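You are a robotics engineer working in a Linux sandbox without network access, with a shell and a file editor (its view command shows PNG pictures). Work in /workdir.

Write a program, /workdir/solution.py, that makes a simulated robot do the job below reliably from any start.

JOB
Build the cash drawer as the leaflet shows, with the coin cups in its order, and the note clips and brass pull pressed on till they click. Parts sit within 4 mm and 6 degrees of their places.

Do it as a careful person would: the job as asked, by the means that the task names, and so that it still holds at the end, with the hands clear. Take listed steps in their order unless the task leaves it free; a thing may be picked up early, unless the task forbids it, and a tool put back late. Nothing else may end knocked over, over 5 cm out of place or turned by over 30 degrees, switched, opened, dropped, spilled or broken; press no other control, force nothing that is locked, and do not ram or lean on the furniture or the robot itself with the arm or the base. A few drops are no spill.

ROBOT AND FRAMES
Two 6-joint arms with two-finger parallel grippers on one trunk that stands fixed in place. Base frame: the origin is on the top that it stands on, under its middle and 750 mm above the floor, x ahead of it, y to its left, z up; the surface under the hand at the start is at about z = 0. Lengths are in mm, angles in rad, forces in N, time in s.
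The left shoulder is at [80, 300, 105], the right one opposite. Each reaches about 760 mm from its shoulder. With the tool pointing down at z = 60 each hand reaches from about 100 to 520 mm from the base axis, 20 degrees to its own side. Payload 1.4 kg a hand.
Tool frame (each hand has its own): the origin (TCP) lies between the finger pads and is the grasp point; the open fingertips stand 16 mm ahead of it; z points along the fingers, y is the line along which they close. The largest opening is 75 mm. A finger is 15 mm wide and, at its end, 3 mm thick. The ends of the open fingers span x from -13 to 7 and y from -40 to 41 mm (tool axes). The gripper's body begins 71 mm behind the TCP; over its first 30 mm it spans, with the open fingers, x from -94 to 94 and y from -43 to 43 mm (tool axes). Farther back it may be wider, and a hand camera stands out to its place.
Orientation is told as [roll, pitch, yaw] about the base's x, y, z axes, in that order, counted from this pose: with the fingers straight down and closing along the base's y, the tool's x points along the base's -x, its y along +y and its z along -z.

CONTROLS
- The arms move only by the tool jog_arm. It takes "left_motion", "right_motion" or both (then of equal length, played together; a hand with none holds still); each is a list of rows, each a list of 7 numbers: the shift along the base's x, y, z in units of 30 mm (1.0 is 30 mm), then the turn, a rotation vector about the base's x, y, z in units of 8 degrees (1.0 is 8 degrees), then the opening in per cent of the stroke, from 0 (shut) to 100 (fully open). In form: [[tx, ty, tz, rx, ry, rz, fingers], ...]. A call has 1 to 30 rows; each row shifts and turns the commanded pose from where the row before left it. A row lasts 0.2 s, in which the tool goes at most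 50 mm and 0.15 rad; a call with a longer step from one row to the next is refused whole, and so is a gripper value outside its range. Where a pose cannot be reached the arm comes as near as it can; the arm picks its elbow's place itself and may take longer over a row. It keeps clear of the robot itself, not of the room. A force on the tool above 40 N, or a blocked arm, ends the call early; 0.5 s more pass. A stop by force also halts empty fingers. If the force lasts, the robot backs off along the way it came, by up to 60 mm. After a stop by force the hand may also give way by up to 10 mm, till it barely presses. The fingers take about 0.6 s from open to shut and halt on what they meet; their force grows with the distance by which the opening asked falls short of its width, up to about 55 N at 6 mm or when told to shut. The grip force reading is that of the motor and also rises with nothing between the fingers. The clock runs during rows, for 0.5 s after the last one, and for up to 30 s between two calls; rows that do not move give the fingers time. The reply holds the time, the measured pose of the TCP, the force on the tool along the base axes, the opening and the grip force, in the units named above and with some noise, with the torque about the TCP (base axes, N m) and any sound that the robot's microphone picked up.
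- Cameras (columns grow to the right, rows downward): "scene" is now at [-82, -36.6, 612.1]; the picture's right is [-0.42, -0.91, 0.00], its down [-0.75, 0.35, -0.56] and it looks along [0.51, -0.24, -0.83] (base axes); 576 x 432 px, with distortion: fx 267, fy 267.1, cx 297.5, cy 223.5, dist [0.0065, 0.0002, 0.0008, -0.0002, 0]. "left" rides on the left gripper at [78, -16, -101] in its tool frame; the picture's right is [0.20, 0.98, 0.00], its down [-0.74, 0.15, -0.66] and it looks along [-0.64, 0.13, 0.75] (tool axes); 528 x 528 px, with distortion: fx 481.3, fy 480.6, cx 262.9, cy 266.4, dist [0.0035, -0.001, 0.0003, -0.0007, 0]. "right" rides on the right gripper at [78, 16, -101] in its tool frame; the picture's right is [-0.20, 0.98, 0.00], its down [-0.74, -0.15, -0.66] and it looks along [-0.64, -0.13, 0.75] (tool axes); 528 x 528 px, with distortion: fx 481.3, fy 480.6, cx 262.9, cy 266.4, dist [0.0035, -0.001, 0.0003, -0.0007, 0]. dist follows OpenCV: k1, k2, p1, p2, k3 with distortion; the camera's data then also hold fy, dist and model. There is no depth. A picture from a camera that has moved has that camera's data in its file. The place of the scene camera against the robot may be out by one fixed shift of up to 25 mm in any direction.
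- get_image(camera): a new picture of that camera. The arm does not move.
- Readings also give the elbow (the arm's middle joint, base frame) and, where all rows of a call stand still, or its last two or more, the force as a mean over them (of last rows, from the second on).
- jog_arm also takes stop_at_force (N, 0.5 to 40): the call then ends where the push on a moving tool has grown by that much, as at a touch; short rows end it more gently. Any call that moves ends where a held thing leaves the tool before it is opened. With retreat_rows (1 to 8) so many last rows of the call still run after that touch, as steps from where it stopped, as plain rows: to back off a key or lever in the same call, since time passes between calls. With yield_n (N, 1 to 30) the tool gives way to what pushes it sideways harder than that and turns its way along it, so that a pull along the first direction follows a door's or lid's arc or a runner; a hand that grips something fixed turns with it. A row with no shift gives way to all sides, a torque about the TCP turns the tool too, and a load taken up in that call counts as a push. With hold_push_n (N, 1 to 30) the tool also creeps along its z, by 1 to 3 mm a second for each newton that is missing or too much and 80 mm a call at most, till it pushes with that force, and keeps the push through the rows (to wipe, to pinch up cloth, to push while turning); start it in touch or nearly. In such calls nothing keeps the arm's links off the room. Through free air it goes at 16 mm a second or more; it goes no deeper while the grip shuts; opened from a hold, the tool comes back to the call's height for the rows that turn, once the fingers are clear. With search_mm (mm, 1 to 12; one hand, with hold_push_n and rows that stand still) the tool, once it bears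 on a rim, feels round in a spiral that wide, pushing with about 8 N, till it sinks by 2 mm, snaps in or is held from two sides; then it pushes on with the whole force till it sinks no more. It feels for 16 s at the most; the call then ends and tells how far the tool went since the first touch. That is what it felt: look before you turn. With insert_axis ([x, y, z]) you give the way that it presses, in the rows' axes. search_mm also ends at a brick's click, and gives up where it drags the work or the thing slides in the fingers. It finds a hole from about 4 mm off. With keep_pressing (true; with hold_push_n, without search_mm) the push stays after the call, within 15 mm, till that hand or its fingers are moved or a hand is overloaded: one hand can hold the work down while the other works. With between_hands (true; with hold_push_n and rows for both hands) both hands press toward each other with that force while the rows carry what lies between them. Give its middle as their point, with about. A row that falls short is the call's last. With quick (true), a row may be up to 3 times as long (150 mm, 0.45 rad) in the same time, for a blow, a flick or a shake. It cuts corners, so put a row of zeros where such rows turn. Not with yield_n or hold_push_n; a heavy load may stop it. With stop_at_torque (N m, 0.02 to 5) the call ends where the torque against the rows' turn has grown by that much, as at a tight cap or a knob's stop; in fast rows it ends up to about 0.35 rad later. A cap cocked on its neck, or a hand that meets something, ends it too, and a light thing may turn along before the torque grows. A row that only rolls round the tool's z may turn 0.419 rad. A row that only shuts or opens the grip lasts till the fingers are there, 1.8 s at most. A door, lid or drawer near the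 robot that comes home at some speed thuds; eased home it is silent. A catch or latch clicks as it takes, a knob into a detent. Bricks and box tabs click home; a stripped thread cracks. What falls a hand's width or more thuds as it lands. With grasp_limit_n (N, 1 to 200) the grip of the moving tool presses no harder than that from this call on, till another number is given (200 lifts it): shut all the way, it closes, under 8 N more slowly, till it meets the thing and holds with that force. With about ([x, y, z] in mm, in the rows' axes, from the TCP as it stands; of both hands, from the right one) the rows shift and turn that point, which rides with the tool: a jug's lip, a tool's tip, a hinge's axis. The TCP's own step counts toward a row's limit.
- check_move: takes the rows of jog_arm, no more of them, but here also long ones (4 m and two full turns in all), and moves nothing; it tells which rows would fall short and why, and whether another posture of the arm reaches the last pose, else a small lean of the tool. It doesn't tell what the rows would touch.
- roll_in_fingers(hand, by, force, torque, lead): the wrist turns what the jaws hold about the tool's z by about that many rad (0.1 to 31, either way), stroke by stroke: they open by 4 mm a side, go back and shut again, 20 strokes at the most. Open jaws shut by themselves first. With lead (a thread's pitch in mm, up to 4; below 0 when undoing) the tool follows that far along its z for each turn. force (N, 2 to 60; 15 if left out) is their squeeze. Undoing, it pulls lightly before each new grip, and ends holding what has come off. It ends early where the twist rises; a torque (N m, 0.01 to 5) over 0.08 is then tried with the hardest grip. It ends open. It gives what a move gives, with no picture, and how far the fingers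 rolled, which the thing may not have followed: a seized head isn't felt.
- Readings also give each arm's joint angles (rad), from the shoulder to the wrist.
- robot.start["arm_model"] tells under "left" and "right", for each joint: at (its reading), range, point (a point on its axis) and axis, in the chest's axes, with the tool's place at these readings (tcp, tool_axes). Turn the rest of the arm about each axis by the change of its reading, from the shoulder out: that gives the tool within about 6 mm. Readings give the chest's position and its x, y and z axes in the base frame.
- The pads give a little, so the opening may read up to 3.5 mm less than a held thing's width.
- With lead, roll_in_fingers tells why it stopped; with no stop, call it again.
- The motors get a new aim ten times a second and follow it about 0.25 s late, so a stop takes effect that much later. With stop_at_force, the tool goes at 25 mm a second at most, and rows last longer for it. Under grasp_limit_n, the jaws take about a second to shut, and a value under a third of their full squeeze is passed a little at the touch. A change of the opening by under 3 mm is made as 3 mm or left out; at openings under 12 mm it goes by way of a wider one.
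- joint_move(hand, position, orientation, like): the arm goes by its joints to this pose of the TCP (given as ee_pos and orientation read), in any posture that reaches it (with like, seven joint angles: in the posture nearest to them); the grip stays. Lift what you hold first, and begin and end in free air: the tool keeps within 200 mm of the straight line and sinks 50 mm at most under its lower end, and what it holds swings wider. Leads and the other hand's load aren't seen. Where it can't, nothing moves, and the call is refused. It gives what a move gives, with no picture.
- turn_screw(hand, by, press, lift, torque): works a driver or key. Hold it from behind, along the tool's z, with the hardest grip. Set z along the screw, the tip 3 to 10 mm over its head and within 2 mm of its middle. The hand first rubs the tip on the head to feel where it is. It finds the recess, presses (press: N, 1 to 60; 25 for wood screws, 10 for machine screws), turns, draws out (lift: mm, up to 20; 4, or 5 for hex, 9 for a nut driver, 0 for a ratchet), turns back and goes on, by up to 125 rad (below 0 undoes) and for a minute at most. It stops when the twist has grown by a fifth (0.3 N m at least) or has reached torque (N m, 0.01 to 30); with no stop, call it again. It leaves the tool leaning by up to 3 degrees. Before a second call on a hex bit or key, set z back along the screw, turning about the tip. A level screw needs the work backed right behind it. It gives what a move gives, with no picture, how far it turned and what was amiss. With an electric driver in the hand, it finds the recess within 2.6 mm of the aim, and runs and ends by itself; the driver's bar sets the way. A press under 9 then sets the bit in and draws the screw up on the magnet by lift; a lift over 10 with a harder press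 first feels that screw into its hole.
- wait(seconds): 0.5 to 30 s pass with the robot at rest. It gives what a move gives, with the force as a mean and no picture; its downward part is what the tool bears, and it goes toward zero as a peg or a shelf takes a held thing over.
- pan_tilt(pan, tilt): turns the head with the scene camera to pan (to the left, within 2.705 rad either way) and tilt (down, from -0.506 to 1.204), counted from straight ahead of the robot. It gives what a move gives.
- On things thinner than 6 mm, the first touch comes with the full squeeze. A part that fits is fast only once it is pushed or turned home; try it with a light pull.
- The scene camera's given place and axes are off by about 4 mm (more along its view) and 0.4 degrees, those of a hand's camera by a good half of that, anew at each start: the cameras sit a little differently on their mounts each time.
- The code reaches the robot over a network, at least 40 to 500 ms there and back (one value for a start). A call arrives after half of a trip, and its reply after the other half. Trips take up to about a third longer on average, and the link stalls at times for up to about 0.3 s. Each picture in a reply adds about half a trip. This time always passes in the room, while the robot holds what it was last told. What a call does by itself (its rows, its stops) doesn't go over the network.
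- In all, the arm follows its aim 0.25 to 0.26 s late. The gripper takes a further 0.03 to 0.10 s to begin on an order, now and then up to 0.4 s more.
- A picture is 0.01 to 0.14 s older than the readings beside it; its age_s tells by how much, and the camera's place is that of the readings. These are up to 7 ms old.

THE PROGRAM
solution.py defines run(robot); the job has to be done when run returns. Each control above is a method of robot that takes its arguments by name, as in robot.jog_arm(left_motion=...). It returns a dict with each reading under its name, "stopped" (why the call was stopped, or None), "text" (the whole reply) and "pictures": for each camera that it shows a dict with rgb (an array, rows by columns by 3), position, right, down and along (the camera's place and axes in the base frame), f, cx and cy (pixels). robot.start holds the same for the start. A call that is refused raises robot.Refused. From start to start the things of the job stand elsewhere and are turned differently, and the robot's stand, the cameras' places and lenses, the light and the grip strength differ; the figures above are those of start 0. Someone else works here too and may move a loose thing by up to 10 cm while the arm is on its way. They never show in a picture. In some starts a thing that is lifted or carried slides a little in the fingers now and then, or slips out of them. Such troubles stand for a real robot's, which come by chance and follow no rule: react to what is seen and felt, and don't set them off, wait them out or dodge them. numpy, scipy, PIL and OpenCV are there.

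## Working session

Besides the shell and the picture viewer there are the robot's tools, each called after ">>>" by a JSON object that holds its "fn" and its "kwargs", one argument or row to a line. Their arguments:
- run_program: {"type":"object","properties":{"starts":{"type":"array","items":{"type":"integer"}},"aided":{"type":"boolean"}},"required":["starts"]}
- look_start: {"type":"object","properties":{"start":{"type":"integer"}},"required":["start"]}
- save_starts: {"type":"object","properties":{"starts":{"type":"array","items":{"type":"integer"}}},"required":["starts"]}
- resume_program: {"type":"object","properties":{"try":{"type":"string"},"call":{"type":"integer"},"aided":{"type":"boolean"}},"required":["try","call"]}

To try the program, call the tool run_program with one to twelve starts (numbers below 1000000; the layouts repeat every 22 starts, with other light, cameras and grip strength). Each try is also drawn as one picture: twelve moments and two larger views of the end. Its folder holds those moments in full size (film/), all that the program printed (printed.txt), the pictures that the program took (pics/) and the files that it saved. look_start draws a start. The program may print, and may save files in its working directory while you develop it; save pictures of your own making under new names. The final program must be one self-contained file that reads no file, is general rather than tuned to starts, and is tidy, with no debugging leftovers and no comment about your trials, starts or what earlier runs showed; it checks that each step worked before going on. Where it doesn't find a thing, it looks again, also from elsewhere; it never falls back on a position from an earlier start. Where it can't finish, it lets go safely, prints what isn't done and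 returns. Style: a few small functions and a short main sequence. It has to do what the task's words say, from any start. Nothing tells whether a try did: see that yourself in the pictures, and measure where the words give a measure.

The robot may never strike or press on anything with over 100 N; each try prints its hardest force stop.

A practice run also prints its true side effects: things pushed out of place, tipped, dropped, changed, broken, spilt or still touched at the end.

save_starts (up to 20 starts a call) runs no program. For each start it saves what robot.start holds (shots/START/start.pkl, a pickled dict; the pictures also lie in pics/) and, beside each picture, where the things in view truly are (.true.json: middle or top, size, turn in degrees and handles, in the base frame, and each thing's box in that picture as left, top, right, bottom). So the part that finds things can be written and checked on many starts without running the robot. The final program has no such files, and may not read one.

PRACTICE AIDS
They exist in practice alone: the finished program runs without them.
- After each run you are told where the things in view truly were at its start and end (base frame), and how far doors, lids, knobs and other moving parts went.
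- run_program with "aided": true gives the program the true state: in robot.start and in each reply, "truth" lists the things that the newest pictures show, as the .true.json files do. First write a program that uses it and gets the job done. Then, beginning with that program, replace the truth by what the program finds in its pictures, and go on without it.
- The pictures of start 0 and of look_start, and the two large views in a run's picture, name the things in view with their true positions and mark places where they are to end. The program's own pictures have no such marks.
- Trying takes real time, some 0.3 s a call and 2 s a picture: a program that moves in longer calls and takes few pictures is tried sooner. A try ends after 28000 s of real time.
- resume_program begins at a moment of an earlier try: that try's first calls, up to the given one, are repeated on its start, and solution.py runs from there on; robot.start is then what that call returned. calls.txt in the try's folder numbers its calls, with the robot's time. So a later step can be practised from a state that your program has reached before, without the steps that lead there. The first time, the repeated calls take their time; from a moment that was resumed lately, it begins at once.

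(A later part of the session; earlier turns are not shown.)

```bash
cd /workdir && cat src/f_finding.py src/g_planning.py
```

```text
# ---------------------------------------------------------------- finding things

# Brightness, red against blue and purple against green, beside the table's: mean and scatter.
COLOURS = {'table': ([-0.1, 0, 0], [0.3, 0.05, 0.03]), 'wood': ([-0.45, 0.22, -0.02], [0.45, 0.16, 0.06]),
           'white': ([-0.17, -0.2, 0.01], [0.25, 0.06, 0.04]), 'black': ([-1.1, -0.21, 0.04], [0.42, 0.1, 0.04]),
           'red': ([-0.95, 0.65, 0.5], [0.35, 0.2, 0.17]), 'yellow': ([-0.65, 0.88, -0.46], [0.3, 0.2, 0.09]),
           'green': ([-0.9, -0.3, -0.53], [0.35, 0.14, 0.18]), 'blue': ([-0.85, -0.9, 0.07], [0.35, 0.27, 0.07]),
           'brass': ([-0.4, 0.62, -0.27], [0.4, 0.25, 0.07]), 'pale': ([0.15, -0.11, 0], [0.2, 0.04, 0.03])}
ALIKE = {'white': ['black', 'pale'], 'black': ['white'], 'yellow': ['brass'], 'brass': ['yellow', 'red'], 'wood': ['pale']}
CUP_ROW = 113.5, 70.5, 21.5, -21.5, -70.5, -113.5


def on_table(world, points, margin=0):
    """Whether points are over this job's part of the table."""
    x, y, _ = np.moveaxis(apply(inv(world.jig.pose), points), -1, 0)
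    back = np.select([y > 400 - margin, y > 60 - margin, y > margin - 120], [70, 155, 230], 175)
    return (x > margin - 400) & (x < back - margin) & (np.abs(y) < 560 - margin)


def colour_shares(world, view):
    """For each colour, how likely each pixel is to be of it."""
    if 'shares' not in view.maps:
        bare = view.open.copy()
        for node, shape in world.things():
            view.paint(bare, shape, node.pose, 0)
        pixels = np.argwhere(bare[::4, ::4])[:, ::-1] * 4
        u, v = pixels[on_table(world, view.on_level(pixels, 0), 15)].T
        if len(u) > 600:
            world.table_colour = np.median(view.colour[v, u], 0)
        colour = cv2.GaussianBlur(view.colour, (0, 0), 0.7) - world.table_colour
        odds = np.array([(1 + (((colour - mean) / scatter) ** 2).sum(-1) / 4) ** -4 / np.prod(scatter)
                         for mean, scatter in np.array(list(COLOURS.values()), np.float32)])
        view.maps['shares'] = dict(zip(COLOURS, odds / odds.sum(0)))
    return view.maps['shares']


def likeness(world, view, part):
    """For each pixel, from -1 to 1, how much it looks like the part and not like something known."""
    shares, others = colour_shares(world, view), np.zeros_like(view.open)
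    for node, shape in world.things(part):
        if part.colour in ('wood', 'white') or node in world.parts and node.colour != 'wood':
            view.paint(others, shape, node.pose, 1)
    like = 2 * shares[part.colour] + sum(shares[name] for name in ALIKE.get(part.colour, ())) - 1
    return np.where(cv2.dilate(others, np.ones((5, 5))), like * (like < 0) / 4, like) * view.open


def blobs(world, view, part, point, scatter):
    """The middles of patches of the part's colour and size, on or over the table; the clearest and nearest to a point first."""
    size = np.median(np.ptp(part.kind.lumps[0], axis=0)) * view.focal[0] / norm(point - view.camera.pose[:3, 3])
    like = np.maximum(likeness(world, view, part), 0)
    patch = cv2.GaussianBlur(like, (0, 0), size / 3) - cv2.GaussianBlur(like, (0, 0), size)
    pixels = np.argwhere((patch > 0.04) & (patch == cv2.dilate(patch, np.ones((int(size) + 3,) * 2))))[:, ::-1]
    pixels = pixels[on_table(world, view.on_level(pixels, 10)) | on_table(world, view.on_level(pixels, 60), 15)]
    away = norm(view.on_level(pixels, point[2]) - point)
    return pixels[np.argsort(-patch[pixels[:, 1], pixels[:, 0]] / (1 + (away / scatter) ** 2))]


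def overlap(view, like, part, T, reach):
    """The best score of the part's silhouette, in square mm, and the pose that has it, within a reach in mm of a pose."""
    middle = apply(T, [part.shape.middle])
    scale = view.focal[0] / norm(middle[0] - view.camera.pose[:3, 3])
    inside = view.paint(np.zeros_like(view.open), part.kind.painted, T, 1)
    u, v, width, height = cv2.boundingRect(inside)
    if not width:
        return 0, T
    slide, rim, step = int(reach * scale), int(4 * scale) + 2, 1 + (scale > 1.2)
    inside = np.pad(inside[v:v + height, u:u + width], rim)
    around = cv2.dilate(inside, np.ones((2 * rim + 1,) * 2)) - inside
    window = cv2.getRectSubPix(np.pad(like, 1), np.add(inside.shape[::-1], 2 * slide), (u + width / 2 + 0.5, v + height / 2 + 0.5))
    window, inside, around = (image[::step, ::step].astype(np.float32) for image in (window, inside, around))
    scores = cv2.matchTemplate(window, inside, cv2.TM_CCORR) - cv2.matchTemplate(np.maximum(window, 0), around, cv2.TM_CCORR) / 2
    _, best, _, corner = cv2.minMaxLoc(scores)
    moved = view.on_level(view.project(middle) + np.multiply(corner, step) - slide, middle[0, 2])
    return best * (step / scale) ** 2, pose(*(moved - middle)[0]) @ T


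def guesses(view, like, part, rest, pixels):
    """Scores and poses, the best first, in which the part would cover patches of its colour."""
    found, reach = [], part.shape.radius / 3
    for pixel, yaw, lump in itertools.product(pixels, np.arange(0, 360, max(5, 480 / part.shape.radius)), part.kind.lumps):
        anchor = apply(pose(yaw=yaw) @ rest, [(lump.min(0) + lump.max(0)) / 2])
        T = pose(*(view.on_level(pixel[None], anchor[0, 2]) - anchor)[0], yaw=yaw) @ rest
        score, T = overlap(view, like, part, T, reach)
        found.append(overlap(view, like, part, T, reach) if reach > 25 else (score, T))
    return sorted((guess for guess in found if guess[0] > 40), key=lambda guess: -guess[0])


def apart(part, T, other):
    return norm(apply(T - other, part.shape.corners)).mean()


def distinct(part, poses, least, count):
    """The first few poses that are at least so far apart."""
    kept = []
    for T in poses:
        if len(kept) < count and all(apart(part, T, other) > least for other in kept):
            kept.append(T)
    return kept


def try_pose(view, body, T, doubt, riders=()):
    """What would come of laying a body at a pose and fitting it, with what rides on it, to a picture."""
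    kalman = body.kalman
    saved = kalman.x.copy(), kalman.cov.copy(), body.base, body.parent, body.known
    body.lay(T, doubt)
    share, weight = overall(fit(view, [body, *riders], 0))
    trial = SimpleNamespace(start=T, doubt=doubt, pose=body.pose, share=share, weight=weight, score=(share - 0.35) * weight)
    kalman.x, kalman.cov, body.base, body.parent, body.known = saved
    return trial


def showing(world, view, part, T):
    """Pixels at which the part's colour should show if it has a pose."""
    inside = view.paint(np.zeros_like(view.open), part.kind.painted, T, 1)
    pixels = np.argwhere((inside * view.open)[::2, ::2])[:, ::-1] * 2
    placed = [(part.kind.painted, T)] + [(shape, node.pose) for node, shape in world.things(part)]
    return pixels[view.cast([(shape, inv(view.camera.pose) @ T) for shape, T in placed], pixels)[2] == 0]


def looks_right(world, view, part, T=None):
    """Whether the part has its colour where it should show. Wood is too like the table to tell."""
    if part.colour == 'wood':
        return True
    u, v = showing(world, view, part, part.pose if T is None else T).T
    return len(u) > 0 and colour_shares(world, view)[part.colour][v, u].mean() > 0.35


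def lay_flat(world, part):
    """If the part is all but at rest on the table, takes it to be so."""
    for rest in part.kind.rests:
        T = part.pose @ inv(rest)
        if abs(T[2, 3]) < 6 and T[2, 2] > 0.996:
            for k, sigma in (2, 0.3), (3, 0.004), (4, 0.004):
                T = part.pose @ inv(rest)
                world.kalman.observe((adjoint(rest) @ part.jacobian())[k], [-T[2, 3], -T[2, 1], T[2, 0]][k - 2], sigma)
            return True
    return False


def weigh_poses(world, view, part, point, earlier):
    """Trials of the ways in which a part might lie near a point, the best first."""
    like, pixels = likeness(world, view, part), blobs(world, view, part, point, 80)[:2]
    found = [guesses(view, like, part, rest, pixels) for rest in part.kind.rests + part.kind.propped]
    least = 0.5 * max([score for options in found for score, _ in options], default=0)
    poses = list(earlier)
    for options in found:
        poses += distinct(part, [T for score, T in options if score > least], 9, 4)
    tilt = min(6, 400 / part.shape.radius)
    trials = [try_pose(view, part, T, [4, 4, 6, tilt, tilt, 6]) for T in poses]
    best = distinct(part, [trial.pose for trial in sorted(trials, key=lambda trial: -trial.score)], 9, 3)
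    trials += [try_pose(view, part, T @ turn, [3, 3, 3, tilt, tilt, 3]) for T in best for turn in (pose(), pose(yaw=180))]
    for trial in trials:
        trial.score += overlap(view, like, part, trial.pose, 0)[0] / 0.9 / part.shape.radius
        trial.score += 6 * (trial.pose[2, 2] > 0.98) - 3 * max(0, -4 - apply(trial.pose, part.shape.corners)[:, 2].min())
    return sorted(trials, key=lambda trial: -trial.score)


def sees(world, view, part):
    """Corrects the camera, then the part's pose; true if the part is where it was thought to be."""
    world.orient(view, part)
    for slack in 1, 2, 0:
        share, weight = fit(view, [part], 0.5)[part]
        if share >= 0.5 and weight > 8:
            return True
        part.doubt(spread(slack * np.array([3, 3, 2, 1, 1, 2]), pose(*part.shape.middle)))
    return False


def look_at(world, part, point, eyes):
    """A picture of the part's surroundings from a new side."""
    view = world.look(world.arms, point, 190 + part.shape.radius * 0.8, [part], eyes)
    eyes.append(view.camera.pose[:3, 3])
    return view


def confirm(world, part):
    """Whether the part still lies where it is thought to, and the same way round."""
    eyes = []
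    for _ in range(2):
        before, view = part.middle, look_at(world, part, part.middle, eyes)
        if sees(world, view, part) and looks_right(world, view, part) and norm(part.middle - before) < 15:
            same, turned = (try_pose(view, part, part.pose @ pose(yaw=yaw), [2, 2, 1, 1, 1, 1]) for yaw in (0, 180))
            return turned.score < same.score * 1.1
    return False


def examine(world, part, point):
    """Looks near a point from several sides, till one way for the part to lie there clearly leads."""
    eyes, votes, earlier, misses = [], [], [], 0
    while len(votes) < 5 and misses < 2:
        view = look_at(world, part, point, eyes)
        world.orient(view, part)
        trials = likely_poses(world, view, part, point, earlier)
        if not trials:
            misses += 1
            continue
        best = trials[0]
        rival = max([trial.score for trial in trials if apart(part, trial.pose, best.pose) > 10], default=0)
        votes.append((best.pose, min(best.score - rival + 3, 25)))
        lead = sum(margin if apart(part, T, best.pose) < 12 else -margin / 2 for T, margin in votes)
        if lead > (20 if part.kind is CUP else 26) - 5 * max(0, len(votes) - 2):
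            part.lay(best.start, best.doubt)
            fit(view, [part], 0)
            lay_flat(world, part)
            return True
        point, earlier = apply(best.pose, [part.shape.middle])[0], distinct(part, [trial.pose for trial in trials], 10, 3)
    return False


def likely_poses(world, view, part, point, earlier=()):
    """As weigh_poses, but nothing unless the best of them is convincing."""
    share, weight = (0.66, 50) if part.colour == 'wood' else (0.52, 12)
    trials = [trial for trial in weigh_poses(world, view, part, point, earlier) if trial.share > share and trial.weight > weight]
    return trials if trials and looks_right(world, view, part, trials[0].pose) else []


def leads(world, part, last):
    """Points at which a part might be: what the head sees, where it was last, then what the hands see all over the table."""
    centre, view = np.array([220, 0, 15]) if last is None else last, world.look_from_above()
    yield from view.on_level(blobs(world, view, part, centre, 300)[:3], 15)
    if last is not None:
        yield last
    grid = np.array([[x, y, 15] for x in (330, 170, 450, 30) for y in range(-640, 561, 160)])
    grid = grid[on_table(world, grid)]
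    for point in grid[np.argsort(norm(grid - centre))]:
        try:
            view = world.look(world.arms, point, 300)
        except Trouble:
            continue
        world.orient(view)
        for trial in likely_poses(world, view, part, point)[:1]:
            yield apply(trial.pose, [part.shape.middle])[0]


def find(world, part, last=None):
    """Searches the table for a part that has no known place."""
    part.known = part.sure = False
    for point in leads(world, part, last):
        try:
            if examine(world, part, point):
                part.sure, part.failed = True, []
                return
        except Trouble:
            continue
    raise Trouble('it is nowhere to be seen')


def locate(world, part):
    """Makes sure of a part's place."""
    if not part.known:
        find(world, part)
    elif not confirm(world, part):
        find(world, part, part.middle * [1, 1, 0] + [0, 0, min(part.middle[2], 45)])
    part.sure = True


def has_moved(world, view, part):
    """Whether the place of a part is in view but lacks its colour."""
    pixels = showing(world, view, part, part.pose)
    return len(pixels) > 12 and not looks_right(world, view, part)


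def spot_fixed(world, body, anchors, doubt, riders=()):
    """Finds a big fixed thing with the head, trying from each of some poses."""
    for pan in 0, -0.45, 0.45:
        view = world.look_from_above(pan)
        best = max((try_pose(view, body, T, doubt, riders) for T in anchors), key=lambda trial: trial.score)
        if best.share > 0.5 and best.weight > 40:
            body.lay(best.pose, doubt)
            return fit(view, [body, *riders], 0)
    raise Trouble(f'the {body.name} is not to be seen')


def find_station(world):
    """Finds the jig with the case, and beside it the rack, the holder and the leaflet."""
    world.case.put(pose(), spread([0.3, 0.3, 0.01, 0, 0, 0.05]), world.jig)
    world.rack.put(pose(21, -345), spread([3, 3, 0.01, 0, 0, 0.5]), world.jig)
    world.holder.put(pose(127, 315), spread([3, 3, 0.01, 0, 0, 0.5]), world.jig)
    for part, seat in zip(world.boards, (pose(28, 0, 32), pose(-14, 0, 23), *(pose(x, 0, 29, yaw=-90) for x in (-52, -90)), pose(80, 0, 41))):
        part.put(seat, spread([2, 2, 0.3, 1, 1, 0.5]), world.rack)
    for part, seat in zip(world.clips + [world.pull], (pose(0, 0, 50), pose(0, 50, 50), pose(0, -50, 50), pose(-50, -107, 30))):
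        part.put(seat, spread([1, 1, 1.5, 1, 1, 2]), world.holder)
    riders = [world.case, world.rack, world.holder, *world.boards]
    support = spot_fixed(world, world.jig, [pose(330, y) for y in range(-320, 161, 60)], [40, 40, 0.01, 0, 0, 3], riders)
    for body in [world.jig, *riders, *world.clips, world.pull]:
        body.known, body.sure = True, body in (world.jig, *riders[:3]) or support.get(body, [0])[0] > 0.6
    spot_fixed(world, world.leaflet, [world.jig.pose @ pose(185, y) for y in range(-340, -130, 40)], [15, 20, 0.01, 0, 0, 5])


def read_leaflet(world):
    """Puts the cups in the order of the leaflet's view from above, and gives each its place."""
    eyes, colours = [], [cup.colour for cup in world.cups]
    for _ in range(5):
        view = look_at(world, world.leaflet, apply(world.leaflet.pose @ LEAFLET_FACE, [[-20, -99, 45]])[0], eyes)
        world.leaflet.doubt(spread([3, 3, 1, 1, 1, 1]))
        if not sees(world, view, world.leaflet):
            continue
        shares, readings = colour_shares(world, view), []
        for dy, dz in itertools.product(range(-6, 7, 2), repeat=2):
            patches = [box(0, 0, -3, 3, -4, 4) + [0, -99 + 0.288 * y + dy, 27 + dz] for y in CUP_ROW]
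            pixels = view.project(apply(world.leaflet.pose @ LEAFLET_FACE, patches))
            match = np.array([view.lookup(shares[colour] * view.open, pixels).mean(1) for colour in colours]).T
            order = linear_sum_assignment(-match)[1]
            readings.append((np.sqrt(match[range(6), order]).mean(), list(order)))
        clearness, order = max(readings)
        if clearness > 0.7:
            world.cups = [world.cups[k] for k in order]
            for cup, y in zip(world.cups, CUP_ROW):
                cup.goal = pose(-74.5, y, 8)
            return
    raise Trouble('the leaflet cannot be read')


# ---------------------------------------------------------------- planning

PLAY_ROOM = 12
RELAY_COST = 5
SKEWS = [pose(z=10) @ pose(roll=roll, yaw=yaw) @ pose(z=-10) for roll in (0, 9, -9) for yaw in (0, 12, -12)]


def slants(T, options):
    """How many degrees off the upright the tool is in each grasp of a part at a pose."""
    return np.degrees(np.arccos(np.clip([-T[2, :3] @ grasp.pose[:3, 2] for grasp in options], -1, 1)))


def tool_costs(world, part, T, options, lift=28, margin=0.03):
    """What each of some grasps costs each arm with the part at a pose; infinite if out of reach or blocked."""
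    tools, widths = T @ np.array([grasp.pose for grasp in options]), np.array([grasp.width for grasp in options])
    slant, costs = slants(T, options), np.full((2, len(options)), np.inf)
    for row, arm in zip(costs, world.arms):
        k = np.nonzero((slant < 62) & (norm(tools[:, :3, 3] - arm.points[1]) < 700))[0]
        if not len(k):
            continue
        q, miss = arm.solve(tools[k], margin=margin)
        others, misses = arm.solve(np.array([pose(z=lift) @ tools[k], tools[k] @ pose(z=-28)]), q, margin=margin)
        miss, gaps = np.maximum(miss, misses.max(0)), np.full(len(k), 6.0)
        for width, angles in itertools.product(set(widths[k]), (q, *others)):
            left = np.nonzero((miss < 8) & (widths[k] == width) & (gaps > 0.5))[0]
            if len(left):
                gaps[left] = np.minimum(gaps[left], world.room(arm, angles[left], width + PLAY_ROOM, [part, arm.other]))
        stretch = np.maximum(0, 1.15 - others[0, :, 2]) / 0.22
        row[k] = np.where((gaps > 0.5) & (miss < 8), miss + (6 - gaps) * 0.8 + stretch ** 2, np.inf)
    return costs + (slant / 25) ** 2 / 2 + [grasp.cost / 2 for grasp in options]


def picking_costs(world, part):
    """The costs of taking the part from where it lies, and for each grasp the skew with which to come at it."""
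    options = part.kind.grasps
    costs = [tool_costs(world, part, part.pose, options)]
    if costs[0].min() > 3 and part not in world.boards:
        costs += [2.5 + tool_costs(world, part, part.pose, [skewed(grasp, skew) for grasp in options]) for skew in SKEWS[1:]]
    costs = np.array(costs)
    for arm, failed in part.failed:
        costs[:, world.arms.index(arm)] += [4 / (1 + np.abs(grasp.pose - failed.pose)[:3, :3].sum()) for grasp in options]
    return costs.min(0), costs.argmin(0)


def skewed(grasp, skew):
    return SimpleNamespace(**{**vars(grasp), 'pose': grasp.pose @ skew})


def fitting_costs(world, part, goal):
    costs = tool_costs(world, part, world.case.pose @ goal, part.kind.grasps, part.kind.entry + 12, 0.04)
    return costs + [3 * (not grasp.presses) for grasp in part.kind.grasps]


def free_places(world, part, count):
    """Poses on the table that is seen to be bare, the roomier ones first."""
    view, cell = world.overview, 5
    grid = np.stack(np.mgrid[0:520:cell, -700:700:cell, 5:6], -1)[:, :, 0].astype(float)
    shares = colour_shares(world, view)
    bare = view.lookup((shares['table'] + shares['wood'] + shares['pale']) * view.open, view.project(grid)) > 0.5
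    for node, shape in world.things(part) + [(world.case, DRAWER)]:
        bare &= shape.gap(apply(inv(node.pose), grid)) > 3
    room = cv2.distanceTransform(np.pad(bare & on_table(world, grid), 1).astype(np.uint8), cv2.DIST_L2, 3) * cell
    spots = grid[bare][world.random.integers(bare.sum(), size=3000)] * [1, 1, 0]
    rests = np.array(part.kind.rests)[world.random.integers(-2, len(part.kind.rests), size=len(spots)).clip(0)]
    places = from_twist(np.c_[spots, np.zeros((len(spots), 2)), world.random.uniform(-np.pi, np.pi, len(spots))]) @ rests
    rows, columns, _ = np.moveaxis(((apply(places, part.shape.skin(18)) - grid[0, 0]) / cell + 1.5).astype(int), -1, 0)
    gaps = room[rows.clip(0, len(room) - 1), columns.clip(0, room.shape[1] - 1)].min(1)
    order = np.argsort(world.random.uniform(0, 25, len(gaps)) - np.minimum(gaps, 45))
    return places[order[gaps[order] > 14]][:count]


def next_leg(world, part, aside=False):
    """The first leg of the cheapest way home, by spots on the table where needed or if the part is to be put `aside`."""
    start, skews = picking_costs(world, part)
    end = fitting_costs(world, part, part.goal)
    least, places, costs = start.min() + end.min(), [None], [end.ravel()]
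    if least == np.inf:
        raise Trouble('no grasp gets at it' if start.min() == np.inf else 'its place is out of reach')
    totals = np.array([np.inf if aside else (start + end).min()])
    spots = free_places(world, part, 240) if totals[0] > least + RELAY_COST + 2 else []
    for first in range(0, len(spots), 20):
        places += list(spots[first:first + 20])
        costs += [tool_costs(world, part, place, part.kind.grasps).ravel() for place in spots[first:first + 20]]
        legs = np.array([(row + costs).min(1) for row in costs]) + RELAY_COST
        onward = np.r_[0, legs[1:, 0]]
        for _ in range(3):
            onward = np.minimum(onward, (legs + onward).min(1))
        totals = np.r_[totals[0], ((start.ravel() + costs).min(1) + onward)[1:]]
        if totals.min() < least + RELAY_COST + 3 + first / 12:
            break
    if totals.min() == np.inf:
        raise Trouble('no grasp takes it to its place')
    side, k = np.unravel_index((start.ravel() + costs[totals.argmin()]).argmin(), start.shape)
    return SimpleNamespace(arm=world.arms[side], grasp=part.kind.grasps[k], skew=SKEWS[skews[side, k]], place=places[totals.argmin()])


def share_out_holes(world):
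    """Gives each free hole to the clip that suits it, and puts the clips in order: the middle hole has least room."""
    clips = [clip for clip in world.clips if not clip.fitted]
    holes, costs = [clip.goal for clip in clips], []
    for clip in clips:
        start, unturned = picking_costs(world, clip)[0], slants(clip.pose, CLIP.grasps) < 53
        for hole in holes:
            end, there = fitting_costs(world, clip, hole), apart(clip, clip.pose, world.case.pose @ hole) < 8
            costs.append(-99 if there else min((start + end).min(), end[:, unturned].min(initial=80) + RELAY_COST + 3))
    for clip, k in zip(clips, linear_sum_assignment(np.reshape(costs, (len(clips), -1)))[1]):
        clip.goal = holes[k]
    world.clips.sort(key=lambda clip: abs(clip.goal[1, 3] - 1))


def loose_parts(world, *but):
    return [part for part in world.parts if part.known and part.parent is None and not part.fitted and part not in but]


def in_the_way(world, part):
    """Loose parts that stand where the part is to go, or that it would hem in there."""
    found, goal = [], world.case.pose @ part.goal
    for other in loose_parts(world, part):
        gap = part.shape.gap(apply(inv(goal) @ other.pose, other.shape.skin(9)), 60.0).min()
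        if gap < 8:
            found.append(other)
        elif gap < 60 and part in world.boards:
            now = picking_costs(world, other)[0].min()
            world.planned = [(SimpleNamespace(pose=goal), part.shape)]
            found += [other] * int(picking_costs(world, other)[0].min() > now + 3)
            world.planned = []
    return found


def hemming_in(world, part):
    """If no grasp gets at the part, the loose parts around it that can be moved, the nearest first."""
    gaps = {other: part.shape.gap(apply(inv(part.pose) @ other.pose, other.shape.skin(9)), 80.0).min() for other in loose_parts(world, part)}
    near = sorted((other for other in gaps if gaps[other] < 80), key=gaps.get)
    if not near or picking_costs(world, part)[0].min() < 9:
        return []
    return [other for other in near if picking_costs(world, other)[0].min() < 9]
```

```bash
cd /workdir && cat src/h_handling.py src/i_main.py; cat lg.sh; cat sub.py
```

```text
# ---------------------------------------------------------------- handling

PECKS = sorted(itertools.product(range(-2, 3), repeat=2), key=lambda step: np.hypot(*step))[:21]


def hold(arm, part, grasp):
    """Makes the part ride in the hand, square between the pads."""
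    error = to_twist(inv(arm.pose) @ part.pose @ grasp.pose) * [1, 0, 1, 0, 1, 0]
    local = from_twist(error) @ inv(grasp.pose)
    part.put(local, spread([1.5, 0.3, 1.5, 0.7, 1.5, 0.5], inv(local)), arm)
    arm.load, part.sure, part.clicked = part, False, False


def come_over(world, arm, part, tool):
    """Brings the hand to just short of a pose on the part, and makes sure that the part is still there."""
    world.travel(arm, arm.solve(part.pose @ tool @ pose(z=-55), lever=60)[0])
    for _ in range(3):
        before = part.pose @ tool
        if not sees(world, world.snap(arm), part):
            raise Trouble('it is not where it was')
        if norm(to_twist(inv(before) @ part.pose @ tool) * [1, 1, 1, 60, 60, 60]) < 6:
            break
        arm.line(part.pose @ tool @ pose(z=-50))
    arm.line(part.pose @ tool @ pose(z=-30), 10, free=True)
    if not sees(world, world.snap(arm), part):
        raise Trouble('it is not where it was')


def pick(world, part, leg):
    arm, tool = leg.arm, leg.grasp.pose @ leg.skew
    come_over(world, arm, part, tool)
    part.failed.append((arm, leg.grasp))
    arm.open(leg.grasp.width + PLAY_ROOM)
    arm.settle(part.pose @ tool @ pose(z=-28), 2.5)
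    arm.line(part.pose @ tool, 10, free=True)
    arm.settle(part.pose @ tool)
    if norm((inv(part.pose @ tool) @ arm.pose)[:3, 3]) > 5:
        raise Trouble('the hand does not get to it')
    arm.open(0)
    arm.grasp = leg.grasp
    if not arm.grips():
        raise Trouble(f'the fingers shut to {arm.width} mm')
    hold(arm, part, leg.grasp)
    arm.line(pose(z=28) @ arm.pose, 10, free=True)
    look_at_load(world, arm)
    part.failed.pop()


def release(arm):
    """Opens the hand and backs it away."""
    arm.push()
    arm.load = None
    arm.open(arm.width + PLAY_ROOM)
    arm.line(arm.pose @ pose(z=-60), 12, free=True)
    arm.open(75)


def look_at_load(world, arm):
    """Measures how the held part lies in the fingers, where it may have slid."""
    part, view = arm.load, world.snap(arm)
    world.orient(view)
    for slack in 1, 3, 7:
        part.doubt(spread([1.5 * slack, 0, 1.5 * slack, 0.3, 1.5 * slack, 0.3], inv(part.local)))
        share, weight = fit(view, [part], 0.5)[part]
        if share >= 0.5 and weight > 8:
            return
    raise Trouble('it does not show in the hand')


def set_down(world, arm, place):
    part = arm.load
    world.travel(arm, arm.solve(pose(z=25) @ place @ inv(part.local), lever=60)[0])
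    look_at_load(world, arm)
    arm.line(pose(z=-7) @ place @ inv(part.local), 5)
    error = to_twist(part.pose @ inv(place) @ pose(*place[:2, 3]))
    part.lay(pose(*error[:2], yaw=np.degrees(error[5])) @ pose(*-place[:2, 3]) @ place, [3, 3, 0.3, 0.3, 0.3, 3])
    release(arm)
    part.sure, part.failed = sees(world, world.snap(arm), part), []


def aim(world, part, x, y, z):
    """The tool pose that holds the part so far off its place."""
    return world.case.pose @ pose(x, y, z) @ part.goal @ inv(part.local)


def astray(world, part):
    """How far the part's corners are off their places, along the case's axes."""
    return apply(inv(world.case.pose) @ part.pose, part.shape.corners) - apply(part.goal, part.shape.corners)


def blocked_height(world, arm):
    """How high the held part has come to rest. Where that is a known stop, the touch corrects what was seen."""
    part = arm.load
    arm.push()
    look_at_load(world, arm)
    T = inv(world.case.pose) @ part.pose
    height = T[2, 3] - part.goal[2, 3]
    stop = min(part.kind.stops, key=lambda stop: abs(stop - height))
    if abs(stop - height) < 4:
        world.kalman.observe((part.jacobian() - adjoint(inv(T)) @ world.case.jacobian())[2], stop - height, 0.5)
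    return astray(world, part)[:, 2].max()


def peck(world, arm):
    """Lowers the held part to its seat; where it is blocked, lifts it a little and tries the spots around."""
    part = arm.load
    spot = centre = np.zeros(2)
    lowest, tries = part.kind.entry + 4, 0
    while tries < len(PECKS):
        drift = np.clip(astray(world, part)[:, :2].mean(0) - spot, -1.5, 1.5)
        arm.line(aim(world, part, *spot - 0.6 * drift, lowest - 11 - min(tries, 5)), 3)
        height = astray(world, part)[:, 2].max()
        if height < lowest - 2.5:
            centre, lowest, tries = spot, height, 0
            continue
        lowest = blocked_height(world, arm)
        if lowest < 5:
            return True
        spot, tries = centre + 1.1 * np.array(PECKS[tries]), tries + 1
        arm.line(aim(world, part, *spot, lowest + 5), 4)
        arm.settle(aim(world, part, *spot, lowest + 5), tries=2)
    return False


def press(arm):
    """Presses down ever harder; true as soon as something clicks."""
    with suppress(Stopped):
        for force in range(8, 41, 4):
            if not arm.clicks:
                arm.push(force)
    arm.push()
    return arm.clicks > 0


def line_up(world, arm):
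    """Holds the part just over its way in."""
    part = arm.load
    for height in 20, 8:
        arm.line(aim(world, part, 0, 0, part.kind.entry + height), 4, free=True)
        look_at_load(world, arm)
    arm.settle(aim(world, part, 0, 0, part.kind.entry + 7), 1.0)


def fit_in(world, arm):
    """Works the held part into its place in the case, lets go and looks at it."""
    part, arm.clicks = arm.load, 0
    world.travel(arm, arm.solve(aim(world, part, 0, 0, part.kind.entry + 28), lever=60)[0])
    for _ in range(3):
        line_up(world, arm)
        if peck(world, arm):
            break
    else:
        raise Trouble('it does not go in')
    part.clicked = part.kind.clicks and arm.grasp.presses and press(arm)
    world.case.doubt(spread([0.6, 0.6, 0, 0, 0, 0.2]))
    part.put(part.goal, spread([1, 1, 2, 0.5, 0.5, 0.5]), world.case)
    release(arm)
    part.sure = sees(world, world.snap(arm), part)


def press_on(world, part):
    """Presses a part that sits in its place with the shut fingertips, till it clicks."""
    options = [grasp for yaw in (0, 90) for grasp in grasps(pose(z=part.shape.corners[:, 2].max(), yaw=yaw), 0, range(-32, 33, 8), back=15.5)]
    costs = tool_costs(world, part, part.pose, options)
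    if costs.min() == np.inf:
        raise Trouble('it cannot be pressed')
    side, k = np.unravel_index(costs.argmin(), costs.shape)
    arm, tool = world.arms[side], options[k].pose
    come_over(world, arm, part, tool)
    arm.open(0)
    arm.line(pose(z=8) @ part.pose @ tool, 8, free=True)
    arm.settle(pose(z=7) @ part.pose @ tool)
    arm.clicks = 0
    arm.line(pose(z=-6) @ part.pose @ tool, 3)
    part.clicked = press(arm)
    arm.line(arm.pose @ pose(z=-55), 12, free=True)
    arm.open(75)
    part.doubt(spread([1, 1, 2, 1, 1, 1]))
    part.sure = sees(world, world.snap(arm), part)


def put_away(world, arm):
    """Lifts what a hand holds clear of the drawer and sets it down on the table."""
    part = arm.load
    arm.line(pose(z=np.clip(80 - apply(part.pose, part.shape.corners)[:, 2].min(), 0, 75)) @ arm.pose, 6)
    places, held = free_places(world, part, 60), skewed(arm.grasp, inv(part.local @ arm.grasp.pose))
    costs = [tool_costs(world, part, place, [held])[world.arms.index(arm), 0] for place in places]
    if min(costs, default=np.inf) == np.inf:
        raise Trouble('there is no room to put it down')
    set_down(world, arm, places[np.argmin(costs)])


def recover(world, part):
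    """Frees the hands after a mishap."""
    for arm in world.arms:
        if arm.load:
            with suppress(Trouble):
                arm.push()
                put_away(world, arm)
        if arm.load:
            arm.load.lay(arm.load.pose, [10, 10, 10, 5, 5, 5])
            arm.load = None
        if not world.is_parked(arm):
            with suppress(Trouble):
                arm.push()
                arm.open(arm.width + PLAY_ROOM)
                arm.line(arm.pose @ pose(z=-np.clip(110 - arm.pose[2, 3], 0, 50)), 10)
                arm.open(75)
    part.sure = False


# ---------------------------------------------------------------- the job

def calibrate(world, arm):
    """Learns an arm's errors from pictures of the fixed things, taken from several sides."""
    marks = [(world.case, [x, y, 30]) for x in (70, -70) for y in (130, -130)]
    marks += [(world.rack, [0, 60, 30]), (world.rack, [-30, -60, 30]), (world.holder, [-30, -50, 30])]
    marks = sorted(marks, key=lambda mark: norm(apply(mark[0].pose, [mark[1]])[0] - arm.points[0] - [220, 0, 0]))[:3]
    eyes, good, bad = [], 0, 0
    for body, point in marks * 5:
        view = world.look([arm], apply(body.pose, [point])[0], 260 if good else 310, world.bodies, eyes, 18 if good > 1 else 29)
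        eyes.append(arm.camera.pose[:3, 3])
        good, bad = (good + 1, 0) if world.orient(view) else (good, bad + 1)
        if good == 5:
            return
        if bad == 2:
            arm.forget()
            good = bad = 0
    raise Trouble(f'the {arm.side} arm could not be calibrated')


def get_ready(world):
    """Finds the station, calibrates the arms and finds every part."""
    for arm in world.arms:
        arm.line(pose(-60, 0, 110) @ arm.pose, 30, free=True)
    find_station(world)
    for arm in world.arms[::-1]:
        calibrate(world, arm)
    for part in world.boards + world.cups + [world.pull] + world.clips[::-1]:
        locate(world, part)


def keep_track(world):
    """Looks over the table, and finds again whatever someone has moved."""
    view = world.look_from_above()
    for part in [part for part in world.parts if part.known and has_moved(world, view, part)]:
        part.fitted = False
        locate(world, part)


def carry(world, part, aside=False):
    """Takes a part one leg further: into the drawer, or to a spot on the table."""
    leg = next_leg(world, part, aside)
    pick(world, part, leg)
    if leg.place is None:
        fit_in(world, leg.arm)
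    else:
        set_down(world, leg.arm, leg.place)


def advance(world, part):
    """Does the next thing that the part needs."""
    if not part.sure:
        locate(world, part)
    elif norm(astray(world, part)).max() > 4 + 2 * part.clicked:
        keep_track(world)
        others = in_the_way(world, part) or hemming_in(world, part)
        if others:
            carry(world, others[0], aside=True)
        else:
            carry(world, part)
    elif part.kind.clicks and not part.clicked:
        press_on(world, part)
    else:
        part.put(part.goal, spread([1, 1.5, 0.2, 0.2, 0.2, 1.5] if part.kind is CUP else [0.4, 0.6, 0.2, 0.1, 0.1, 0.1]), world.case)
        part.fitted = True


def install(world, parts):
    """Fits parts one after the other, and starts over with one whenever something goes wrong."""
    for _ in range(20 + 5 * len(parts)):
        if all(part.fitted for part in parts):
            return
        if parts is world.clips and all(clip.sure for clip in parts):
            share_out_holes(world)
        part = next(part for part in parts if not part.fitted)
        try:
            advance(world, part)
        except Trouble as trouble:
            print(f'{part.name}: {trouble}')
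            recover(world, part)
    raise Trouble(f'the {part.name} cannot be fitted')


def run(robot):
    world = World(robot)
    try:
        get_ready(world)
        install(world, world.boards)
        read_leaflet(world)
        for parts in world.cups, world.clips, [world.pull]:
            install(world, parts)
    except Trouble as trouble:
        print('Stopped:', trouble)
    with suppress(Trouble):
        world.park()
    missing = [part.name for part in world.parts if not part.fitted]
    print('Not fitted: ' + ', '.join(missing) if missing else 'The cash drawer is built.')
# usage: lg.sh RUN [pattern-to-drop]
grep -v "^  fit\|^$\|^locate\|   in hand\|\] aim \|   press \|^ hold\|CHECKPOINT\|${2:-zzzz}" runs/$1/log.txt | cut -c1-${3:-150}
def sub(f,a,b):
    s=open(f).read(); assert s.count(a)>=1,(f,a); open(f,'w').write(s.replace(a,b,1))
def cut(f,a,b,new):
    s=open(f).read(); i=s.index(a); j=s.index(b,i+1) if b else len(s); open(f,'w').write(s[:i]+new+s[j:])
```

```bash
cd /workdir && tail -40 runs/029_start3/log.txt | cut -c1-200; sh lg.sh 029_start3 | head -120
```

```text
  fit 959 cam 1.2mm 0.53deg 0.3s case 0.68/53, rack 0.64/61, divider 0.41/45, divider 0.76/63
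  weigh 959 0.85/68 score 55 rival 55 (199.5 -132.1 -0.4 | 3.59 -88.50 -0.70) 
  fit 961 cam 0.8mm 0.45deg 0.3s jig 0.55/22, case 0.73/88, rack 0.52/12, divider 0.14/5, divider 0.76/24, red cup 0.59/20
  weigh 961 0.82/68 score 54 rival 53 (199.6 -132.4 0.2 | -147.91 88.66 -144.47) 
  fit 963 cam 2.1mm 0.75deg 0.4s jig 0.68/37, case 0.76/132, rack 0.77/130, divider 0.60/39, divider 0.79/39, oak fro 0.59/11
  weigh 963 0.84/102 score 91 rival 91 (202.5 -130.3 0.8 | -28.44 88.64 -25.67) 
  fit 965 cam 1.8mm 0.64deg 0.4s jig 0.65/18, case 0.76/131, rack 0.58/30, divider 0.41/7, divider 0.66/9, red cup 0.64/38
  weigh 965 0.84/82 score 87 rival 87 (201.6 -127.8 4.3 | 177.10 88.08 -179.93) 
  fit 967 cam 2.6mm 0.53deg 0.4s jig 0.72/42, case 0.81/104, rack 0.67/33, back bo 0.78/37, oak fro 0.81/39, red cup 0.63/61
  weigh 967 0.81/129 score 98 rival 98 (201.6 -127.9 4.1 | 170.75 89.59 173.76) 
  fit 967 cam 0.1mm 0.01deg 0.1s cross r 0.81/129 d1.3/2.0
LOCATED cross rail [967] (202.2 -127.8 3.4 | -117.14 89.93 -114.28)
  fit 971 cam 0.1mm 0.00deg 0.3s jig 0.85/7, case 0.83/52, rack 0.82/32, clip ho 0.85/21, back bo 0.85/32, cross r 0.85/20, divider 0.71/10, divider 0.83/12, oak fro 0.85/37, red cup 0.78/10, green c 
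Traceback (most recent call last):
  File "/workdir/dev.py", line 187, in main
    sol.run(robot)
    ~~~~~~~^^^^^^^
  File "/workdir/sol.py", line 1746, in run
    install(world, world.boards)
    ~~~~~~~^^^^^^^^^^^^^^^^^^^^^
  File "/workdir/sol.py", line 1735, in install
    advance(world, part)
    ~~~~~~~^^^^^^^^^^^^^
  File "/workdir/dev.py", line 111, in g
    out=f(*a,**k)
  File "/workdir/sol.py", line 1716, in advance
    carry(world, others[0], aside=True)
    ~~~~~^^^^^^^^^^^^^^^^^^^^^^^^^^^^^^
  File "/workdir/sol.py", line 1700, in carry
    leg = next_leg(world, part, aside)
  File "/workdir/dev.py", line 120, in g
    t=time.time(); out=f(*a,**k); print(say(out,*a,**k),'%.0fs'%(time.time()-t)); return out
                       ~^^^^^^^^
  File "/workdir/sol.py", line 1384, in next_leg
    end = fitting_costs(world, part, part.goal)
  File "/workdir/sol.py", line 1359, in fitting_costs
    costs = tool_costs(world, part, world.case.pose @ goal, part.kind.grasps, part.kind.entry + 12, 0.04)
                                    ~~~~~~~~~~~~~~~~^~~~~~
ValueError: matmul: Input operand 1 does not have enough dimensions (has 0, gufunc core with signature (n?,k),(k,m?)->(n?,m?) requires 1)
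END t=1736 calls=971 real=2692 cpu=272
  right b [-30.66  -3.21  -1.51] d [-0.2   0.08 -0.91 -6.26 -0.17  1.45] k [-0.58  0.03  0.04 -0.62 -0.15  0.15] mount [ 0.29  0.7  -1.77 -0.11 -0.04 
  left b [ 8.09 -3.51 -3.35] d [ 1.02 -0.06 -0.12  1.83  2.93 -0.47] k [ 0.37 -0.59 -0.61  0.17  0.58  0.25] mount [-1.5   1.68  1.04  0.02  0.14  0.2
LOCATED back board [31] (388.0 -362.2 32.1 | -0.14 0.03 -0.05)
LOCATED cross rail [33] (346.0 -362.3 22.9 | -0.11 -0.08 -0.02)
LOCATED divider [35] (307.9 -362.2 29.1 | 0.20 -0.11 -90.01)
LOCATED divider [37] (269.9 -362.1 29.3 | -0.01 -0.09 -90.00)
LOCATED oak front [39] (440.1 -362.2 40.7 | -0.11 -0.10 -0.04)
 examine [113.5  -37.86  15.  ] [43]
  weigh 46 0.76/118 score 134 rival 112 (107.4 -25.4 -0.7 | 0.31 -1.25 71.52) 
LOCATED red cup [46] (107.5 -26.5 -0.2 | 0.08 -0.36 71.57)
 examine [203.64 261.86  15.  ] [49]
  weigh 51 0.71/114 score 122 rival 100 (200.9 258.1 -1.5 | -0.89 -0.90 -12.63) 
LOCATED green cup [51] (200.3 259.6 -0.3 | -0.22 -0.30 -12.72)
 examine [467.96 174.32  15.  ] [54]
  weigh 56 0.72/105 score 102 rival 72 (456.1 172.5 -0.5 | 0.32 0.09 167.14) 
LOCATED blue cup [56] (455.9 172.8 -0.1 | 0.11 0.04 167.05)
 examine [148.76 186.66  15.  ] [59]
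  weigh 61 0.68/110 score 97 rival 80 (135.2 174.4 0.9 | 3.34 -0.73 127.50) 
  weigh 63 0.82/118 score 78 rival 48 (136.9 177.5 2.5 | 2.16 -1.32 127.16) 
LOCATED yellow cup [63] (137.5 177.0 0.2 | 0.72 -0.43 126.91)
 examine [300.61 221.05  15.  ] [67]
  weigh 69 0.72/113 score 101 rival 78 (296.3 214.4 -0.5 | -2.72 -0.05 46.78) 
LOCATED black cup [69] (295.6 215.3 -0.1 | -0.88 -0.07 46.95)
 examine [328.67 339.12  15.  ] [72]
  weigh 74 0.72/123 score 82 rival 54 (325.0 330.9 -1.1 | -0.21 -0.21 77.06) 
LOCATED white cup [74] (324.5 331.4 -0.3 | -0.05 -0.15 77.16)
 NOT CONFIRMED brass pull [78]
 examine [175.94  91.98  15.  ] [81]
  weigh 83 0.84/67 score 95 rival 81 (176.2 96.2 17.7 | 0.14 1.52 118.63) 
  weigh 85 0.84/52 score 87 rival 52 (175.8 97.1 17.0 | 1.06 0.93 119.09) 
LOCATED brass pull [85] (176.0 97.1 16.3 | 0.07 0.08 119.10)
LOCATED note clip [87] (467.5 251.3 49.7 | -0.64 -0.26 -0.86)
LOCATED note clip [89] (467.4 351.8 50.0 | -0.24 -0.98 -1.22)
LOCATED note clip [91] (467.2 301.2 49.9 | -0.28 -0.78 -1.17)
LEG back board  right grasp 9 tilt 16 skew 0 -> home tilt 16 0s
   blocked at 1.4 (0.4 -0.1 0.7 | 0.24 -0.49 -0.16)
 PLACED [125] True False (0.9 -0.2 0.9 | 0.16 0.15 -0.14) 1.9
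LEG cross rail  right grasp 14 tilt 8 skew 0 -> home tilt 8 0s
   blocked at 40.7 (-0.4 -0.9 26.2 | -5.97 0.04 0.29)
   blocked at 40.7 (-0.8 -0.2 26.4 | -5.84 -0.17 0.45)
   blocked at 42.2 (-0.9 -0.4 27.4 | -6.09 -0.13 0.29)
   blocked at 44.7 (0.1 0.2 36.8 | -3.22 -0.11 -0.52)
   blocked at 50.2 (-1.0 -2.9 26.0 | -9.90 0.17 -0.24)
   blocked at 49.0 (0.4 -2.8 38.1 | -4.47 -0.58 -0.49)
   blocked at 24.1 (0.1 1.0 23.7 | -0.15 -0.55 0.33)
   blocked at 24.9 (0.1 0.1 24.6 | -0.09 -0.36 0.20)
   blocked at 25.5 (0.0 0.1 25.1 | 0.15 -0.53 0.14)
   blocked at 26.0 (0.0 -0.2 25.5 | 0.19 -0.47 0.12)
   blocked at 24.9 (0.1 -0.5 24.2 | -0.28 0.04 -0.02)
   blocked at 25.8 (-0.1 -0.5 25.2 | 0.26 0.01 0.02)
   blocked at 25.4 (0.0 -0.7 24.9 | -0.16 -0.83 -0.00)
   blocked at 25.0 (0.0 -0.3 25.0 | -0.00 -0.65 -0.05)
   blocked at 25.1 (0.2 -1.1 24.8 | -0.13 0.11 -0.03)
   blocked at 25.1 (0.2 -1.3 24.2 | -0.36 0.24 -0.13)
   blocked at 25.8 (-0.2 -1.6 25.4 | 0.13 -0.70 -0.17)
   blocked at 26.0 (0.2 -1.5 25.5 | 0.20 -0.24 -0.02)
   blocked at 24.5 (0.2 -0.6 24.1 | -0.15 0.21 -0.13)
   blocked at 25.5 (0.4 -1.4 25.2 | 0.13 0.47 -0.00)
   blocked at 28.1 (0.2 -1.8 26.3 | 0.74 -0.74 -0.04)
   blocked at 24.8 (0.2 -1.3 23.8 | -0.41 -0.68 -0.11)
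   blocked at 24.9 (0.1 -1.4 24.5 | -0.16 -0.66 -0.19)
   blocked at 26.4 (0.1 -1.5 25.7 | 0.28 -1.02 -0.16)
   blocked at 25.2 (0.4 -1.9 25.1 | -0.03 -0.82 -0.09)
   blocked at 25.5 (0.2 -0.8 25.2 | 0.10 -0.62 -0.23)
   blocked at 25.1 (0.4 -1.3 24.4 | -0.29 -0.29 -0.19)
   blocked at 25.8 (0.1 -2.4 25.5 | 0.10 -0.61 -0.26)
   blocked at 25.1 (0.0 -2.5 24.4 | -0.24 -0.80 -0.29)
   blocked at 25.4 (0.1 -2.2 25.2 | 0.10 -0.09 -0.25)
   blocked at 24.9 (0.2 -2.2 24.3 | -0.26 0.46 -0.23)
   blocked at 25.2 (-0.1 -2.5 25.0 | -0.06 -0.95 -0.30)
   blocked at 28.5 (-0.1 -2.2 26.7 | 0.75 0.08 -0.21)
   blocked at 25.0 (0.0 -0.3 24.4 | -0.24 -0.16 -0.35)
   blocked at 24.8 (0.0 -2.0 23.4 | -0.58 0.15 -0.29)
   blocked at 24.9 (-0.2 -0.1 24.0 | -0.37 -0.12 -0.39)
   blocked at 25.0 (-0.0 -1.9 23.7 | -0.52 -0.03 -0.37)
   blocked at 24.5 (-0.1 -0.5 23.0 | -0.60 0.07 -0.33)
   blocked at 24.5 (-0.3 -1.1 23.3 | -0.50 0.13 -0.42)
   blocked at 24.8 (-0.1 -0.8 24.2 | -0.25 -0.75 -0.39)
   blocked at 24.9 (-0.1 -0.5 23.3 | -0.64 -0.52 -0.43)
   blocked at 24.9 (-0.3 -1.5 23.9 | -0.39 0.14 -0.45)
   blocked at 24.3 (-0.3 -0.2 22.6 | -0.72 0.04 -0.46)
   blocked at 24.7 (-0.2 -0.2 24.0 | -0.28 -0.71 -0.44)
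   blocked at 24.3 (-0.4 -0.9 24.2 | 0.04 -0.41 -0.45)
   blocked at 24.4 (-0.4 -0.4 23.2 | -0.47 -0.14 -0.48)
   blocked at 24.2 (-0.5 -0.4 23.4 | -0.30 0.04 -0.48)
   blocked at 25.0 (-0.6 -0.4 24.5 | 0.16 -0.84 -0.53)
   blocked at 24.2 (-0.5 0.3 22.9 | -0.55 -0.56 -0.52)
   blocked at 24.3 (-0.6 -1.5 24.0 | -0.12 -0.74 -0.44)
   blocked at 24.0 (-0.6 0.2 23.0 | -0.38 -0.48 -0.55)
   blocked at 24.1 (-0.4 -0.7 23.6 | -0.20 -0.39 -0.36)
   blocked at 24.0 (-0.4 0.3 22.9 | -0.47 0.03 -0.44)
   blocked at 23.8 (-0.5 0.3 23.7 | -0.03 -0.09 -0.39)
   blocked at 24.5 (-0.1 -1.9 24.5 | 0.00 0.10 -0.24)
   blocked at 24.3 (-0.1 -1.5 23.8 | -0.17 0.31 -0.19)
   blocked at 25.3 (-0.1 -1.8 24.8 | 0.19 -0.17 -0.24)
   blocked at 25.2 (0.0 -2.2 24.8 | 0.16 -0.29 -0.21)
   blocked at 24.4 (0.1 -2.1 23.7 | -0.29 -0.10 -0.19)
   blocked at 24.4 (0.3 -2.1 23.9 | -0.18 0.11 -0.06)
   blocked at 24.5 (0.2 -2.3 24.2 | -0.11 -0.87 -0.14)
   blocked at 25.0 (0.2 -1.8 24.6 | 0.13 -0.55 -0.21)
   blocked at 24.9 (0.3 -1.9 24.7 | 0.07 0.29 -0.04)
   blocked at 24.4 (0.2 -2.0 23.2 | -0.50 0.32 -0.14)
   blocked at 24.4 (0.2 -2.3 23.7 | -0.27 -0.61 -0.19)
   blocked at 27.0 (0.4 -2.1 25.6 | 0.59 -0.49 -0.02)
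   blocked at 24.3 (0.4 -1.7 23.0 | -0.50 -0.14 -0.12)
   blocked at 24.3 (0.3 -1.7 23.7 | -0.23 -0.12 -0.13)
   blocked at 24.3 (0.3 -1.2 23.4 | -0.37 -0.19 -0.13)
   blocked at 24.4 (0.1 -1.5 24.1 | -0.09 -0.39 -0.21)
   blocked at 24.1 (0.4 -0.7 22.3 | -0.73 -0.21 -0.08)
   blocked at 24.2 (0.2 -0.7 23.1 | -0.43 0.14 -0.16)
   blocked at 24.3 (0.4 -1.5 23.9 | -0.17 -0.34 -0.12)
   blocked at 24.1 (0.3 -0.7 23.1 | -0.38 -0.10 -0.18)
   blocked at 24.0 (0.3 -1.1 23.4 | -0.24 0.20 -0.15)
   blocked at 23.4 (0.2 -0.7 22.9 | -0.21 0.23 -0.20)
   blocked at 23.6 (0.2 -0.6 23.4 | -0.08 -0.42 -0.24)
   blocked at 24.2 (0.4 -1.5 24.0 | -0.07 0.09 -0.11)
   blocked at 24.0 (0.4 -0.2 22.6 | -0.59 0.05 -0.23)
   blocked at 23.6 (0.2 -1.0 22.5 | -0.43 0.76 -0.16)
   blocked at 24.4 (0.2 -1.3 24.1 | 0.10 -0.58 -0.32)
   blocked at 24.1 (0.5 -0.3 23.2 | -0.36 -0.45 -0.29)
```

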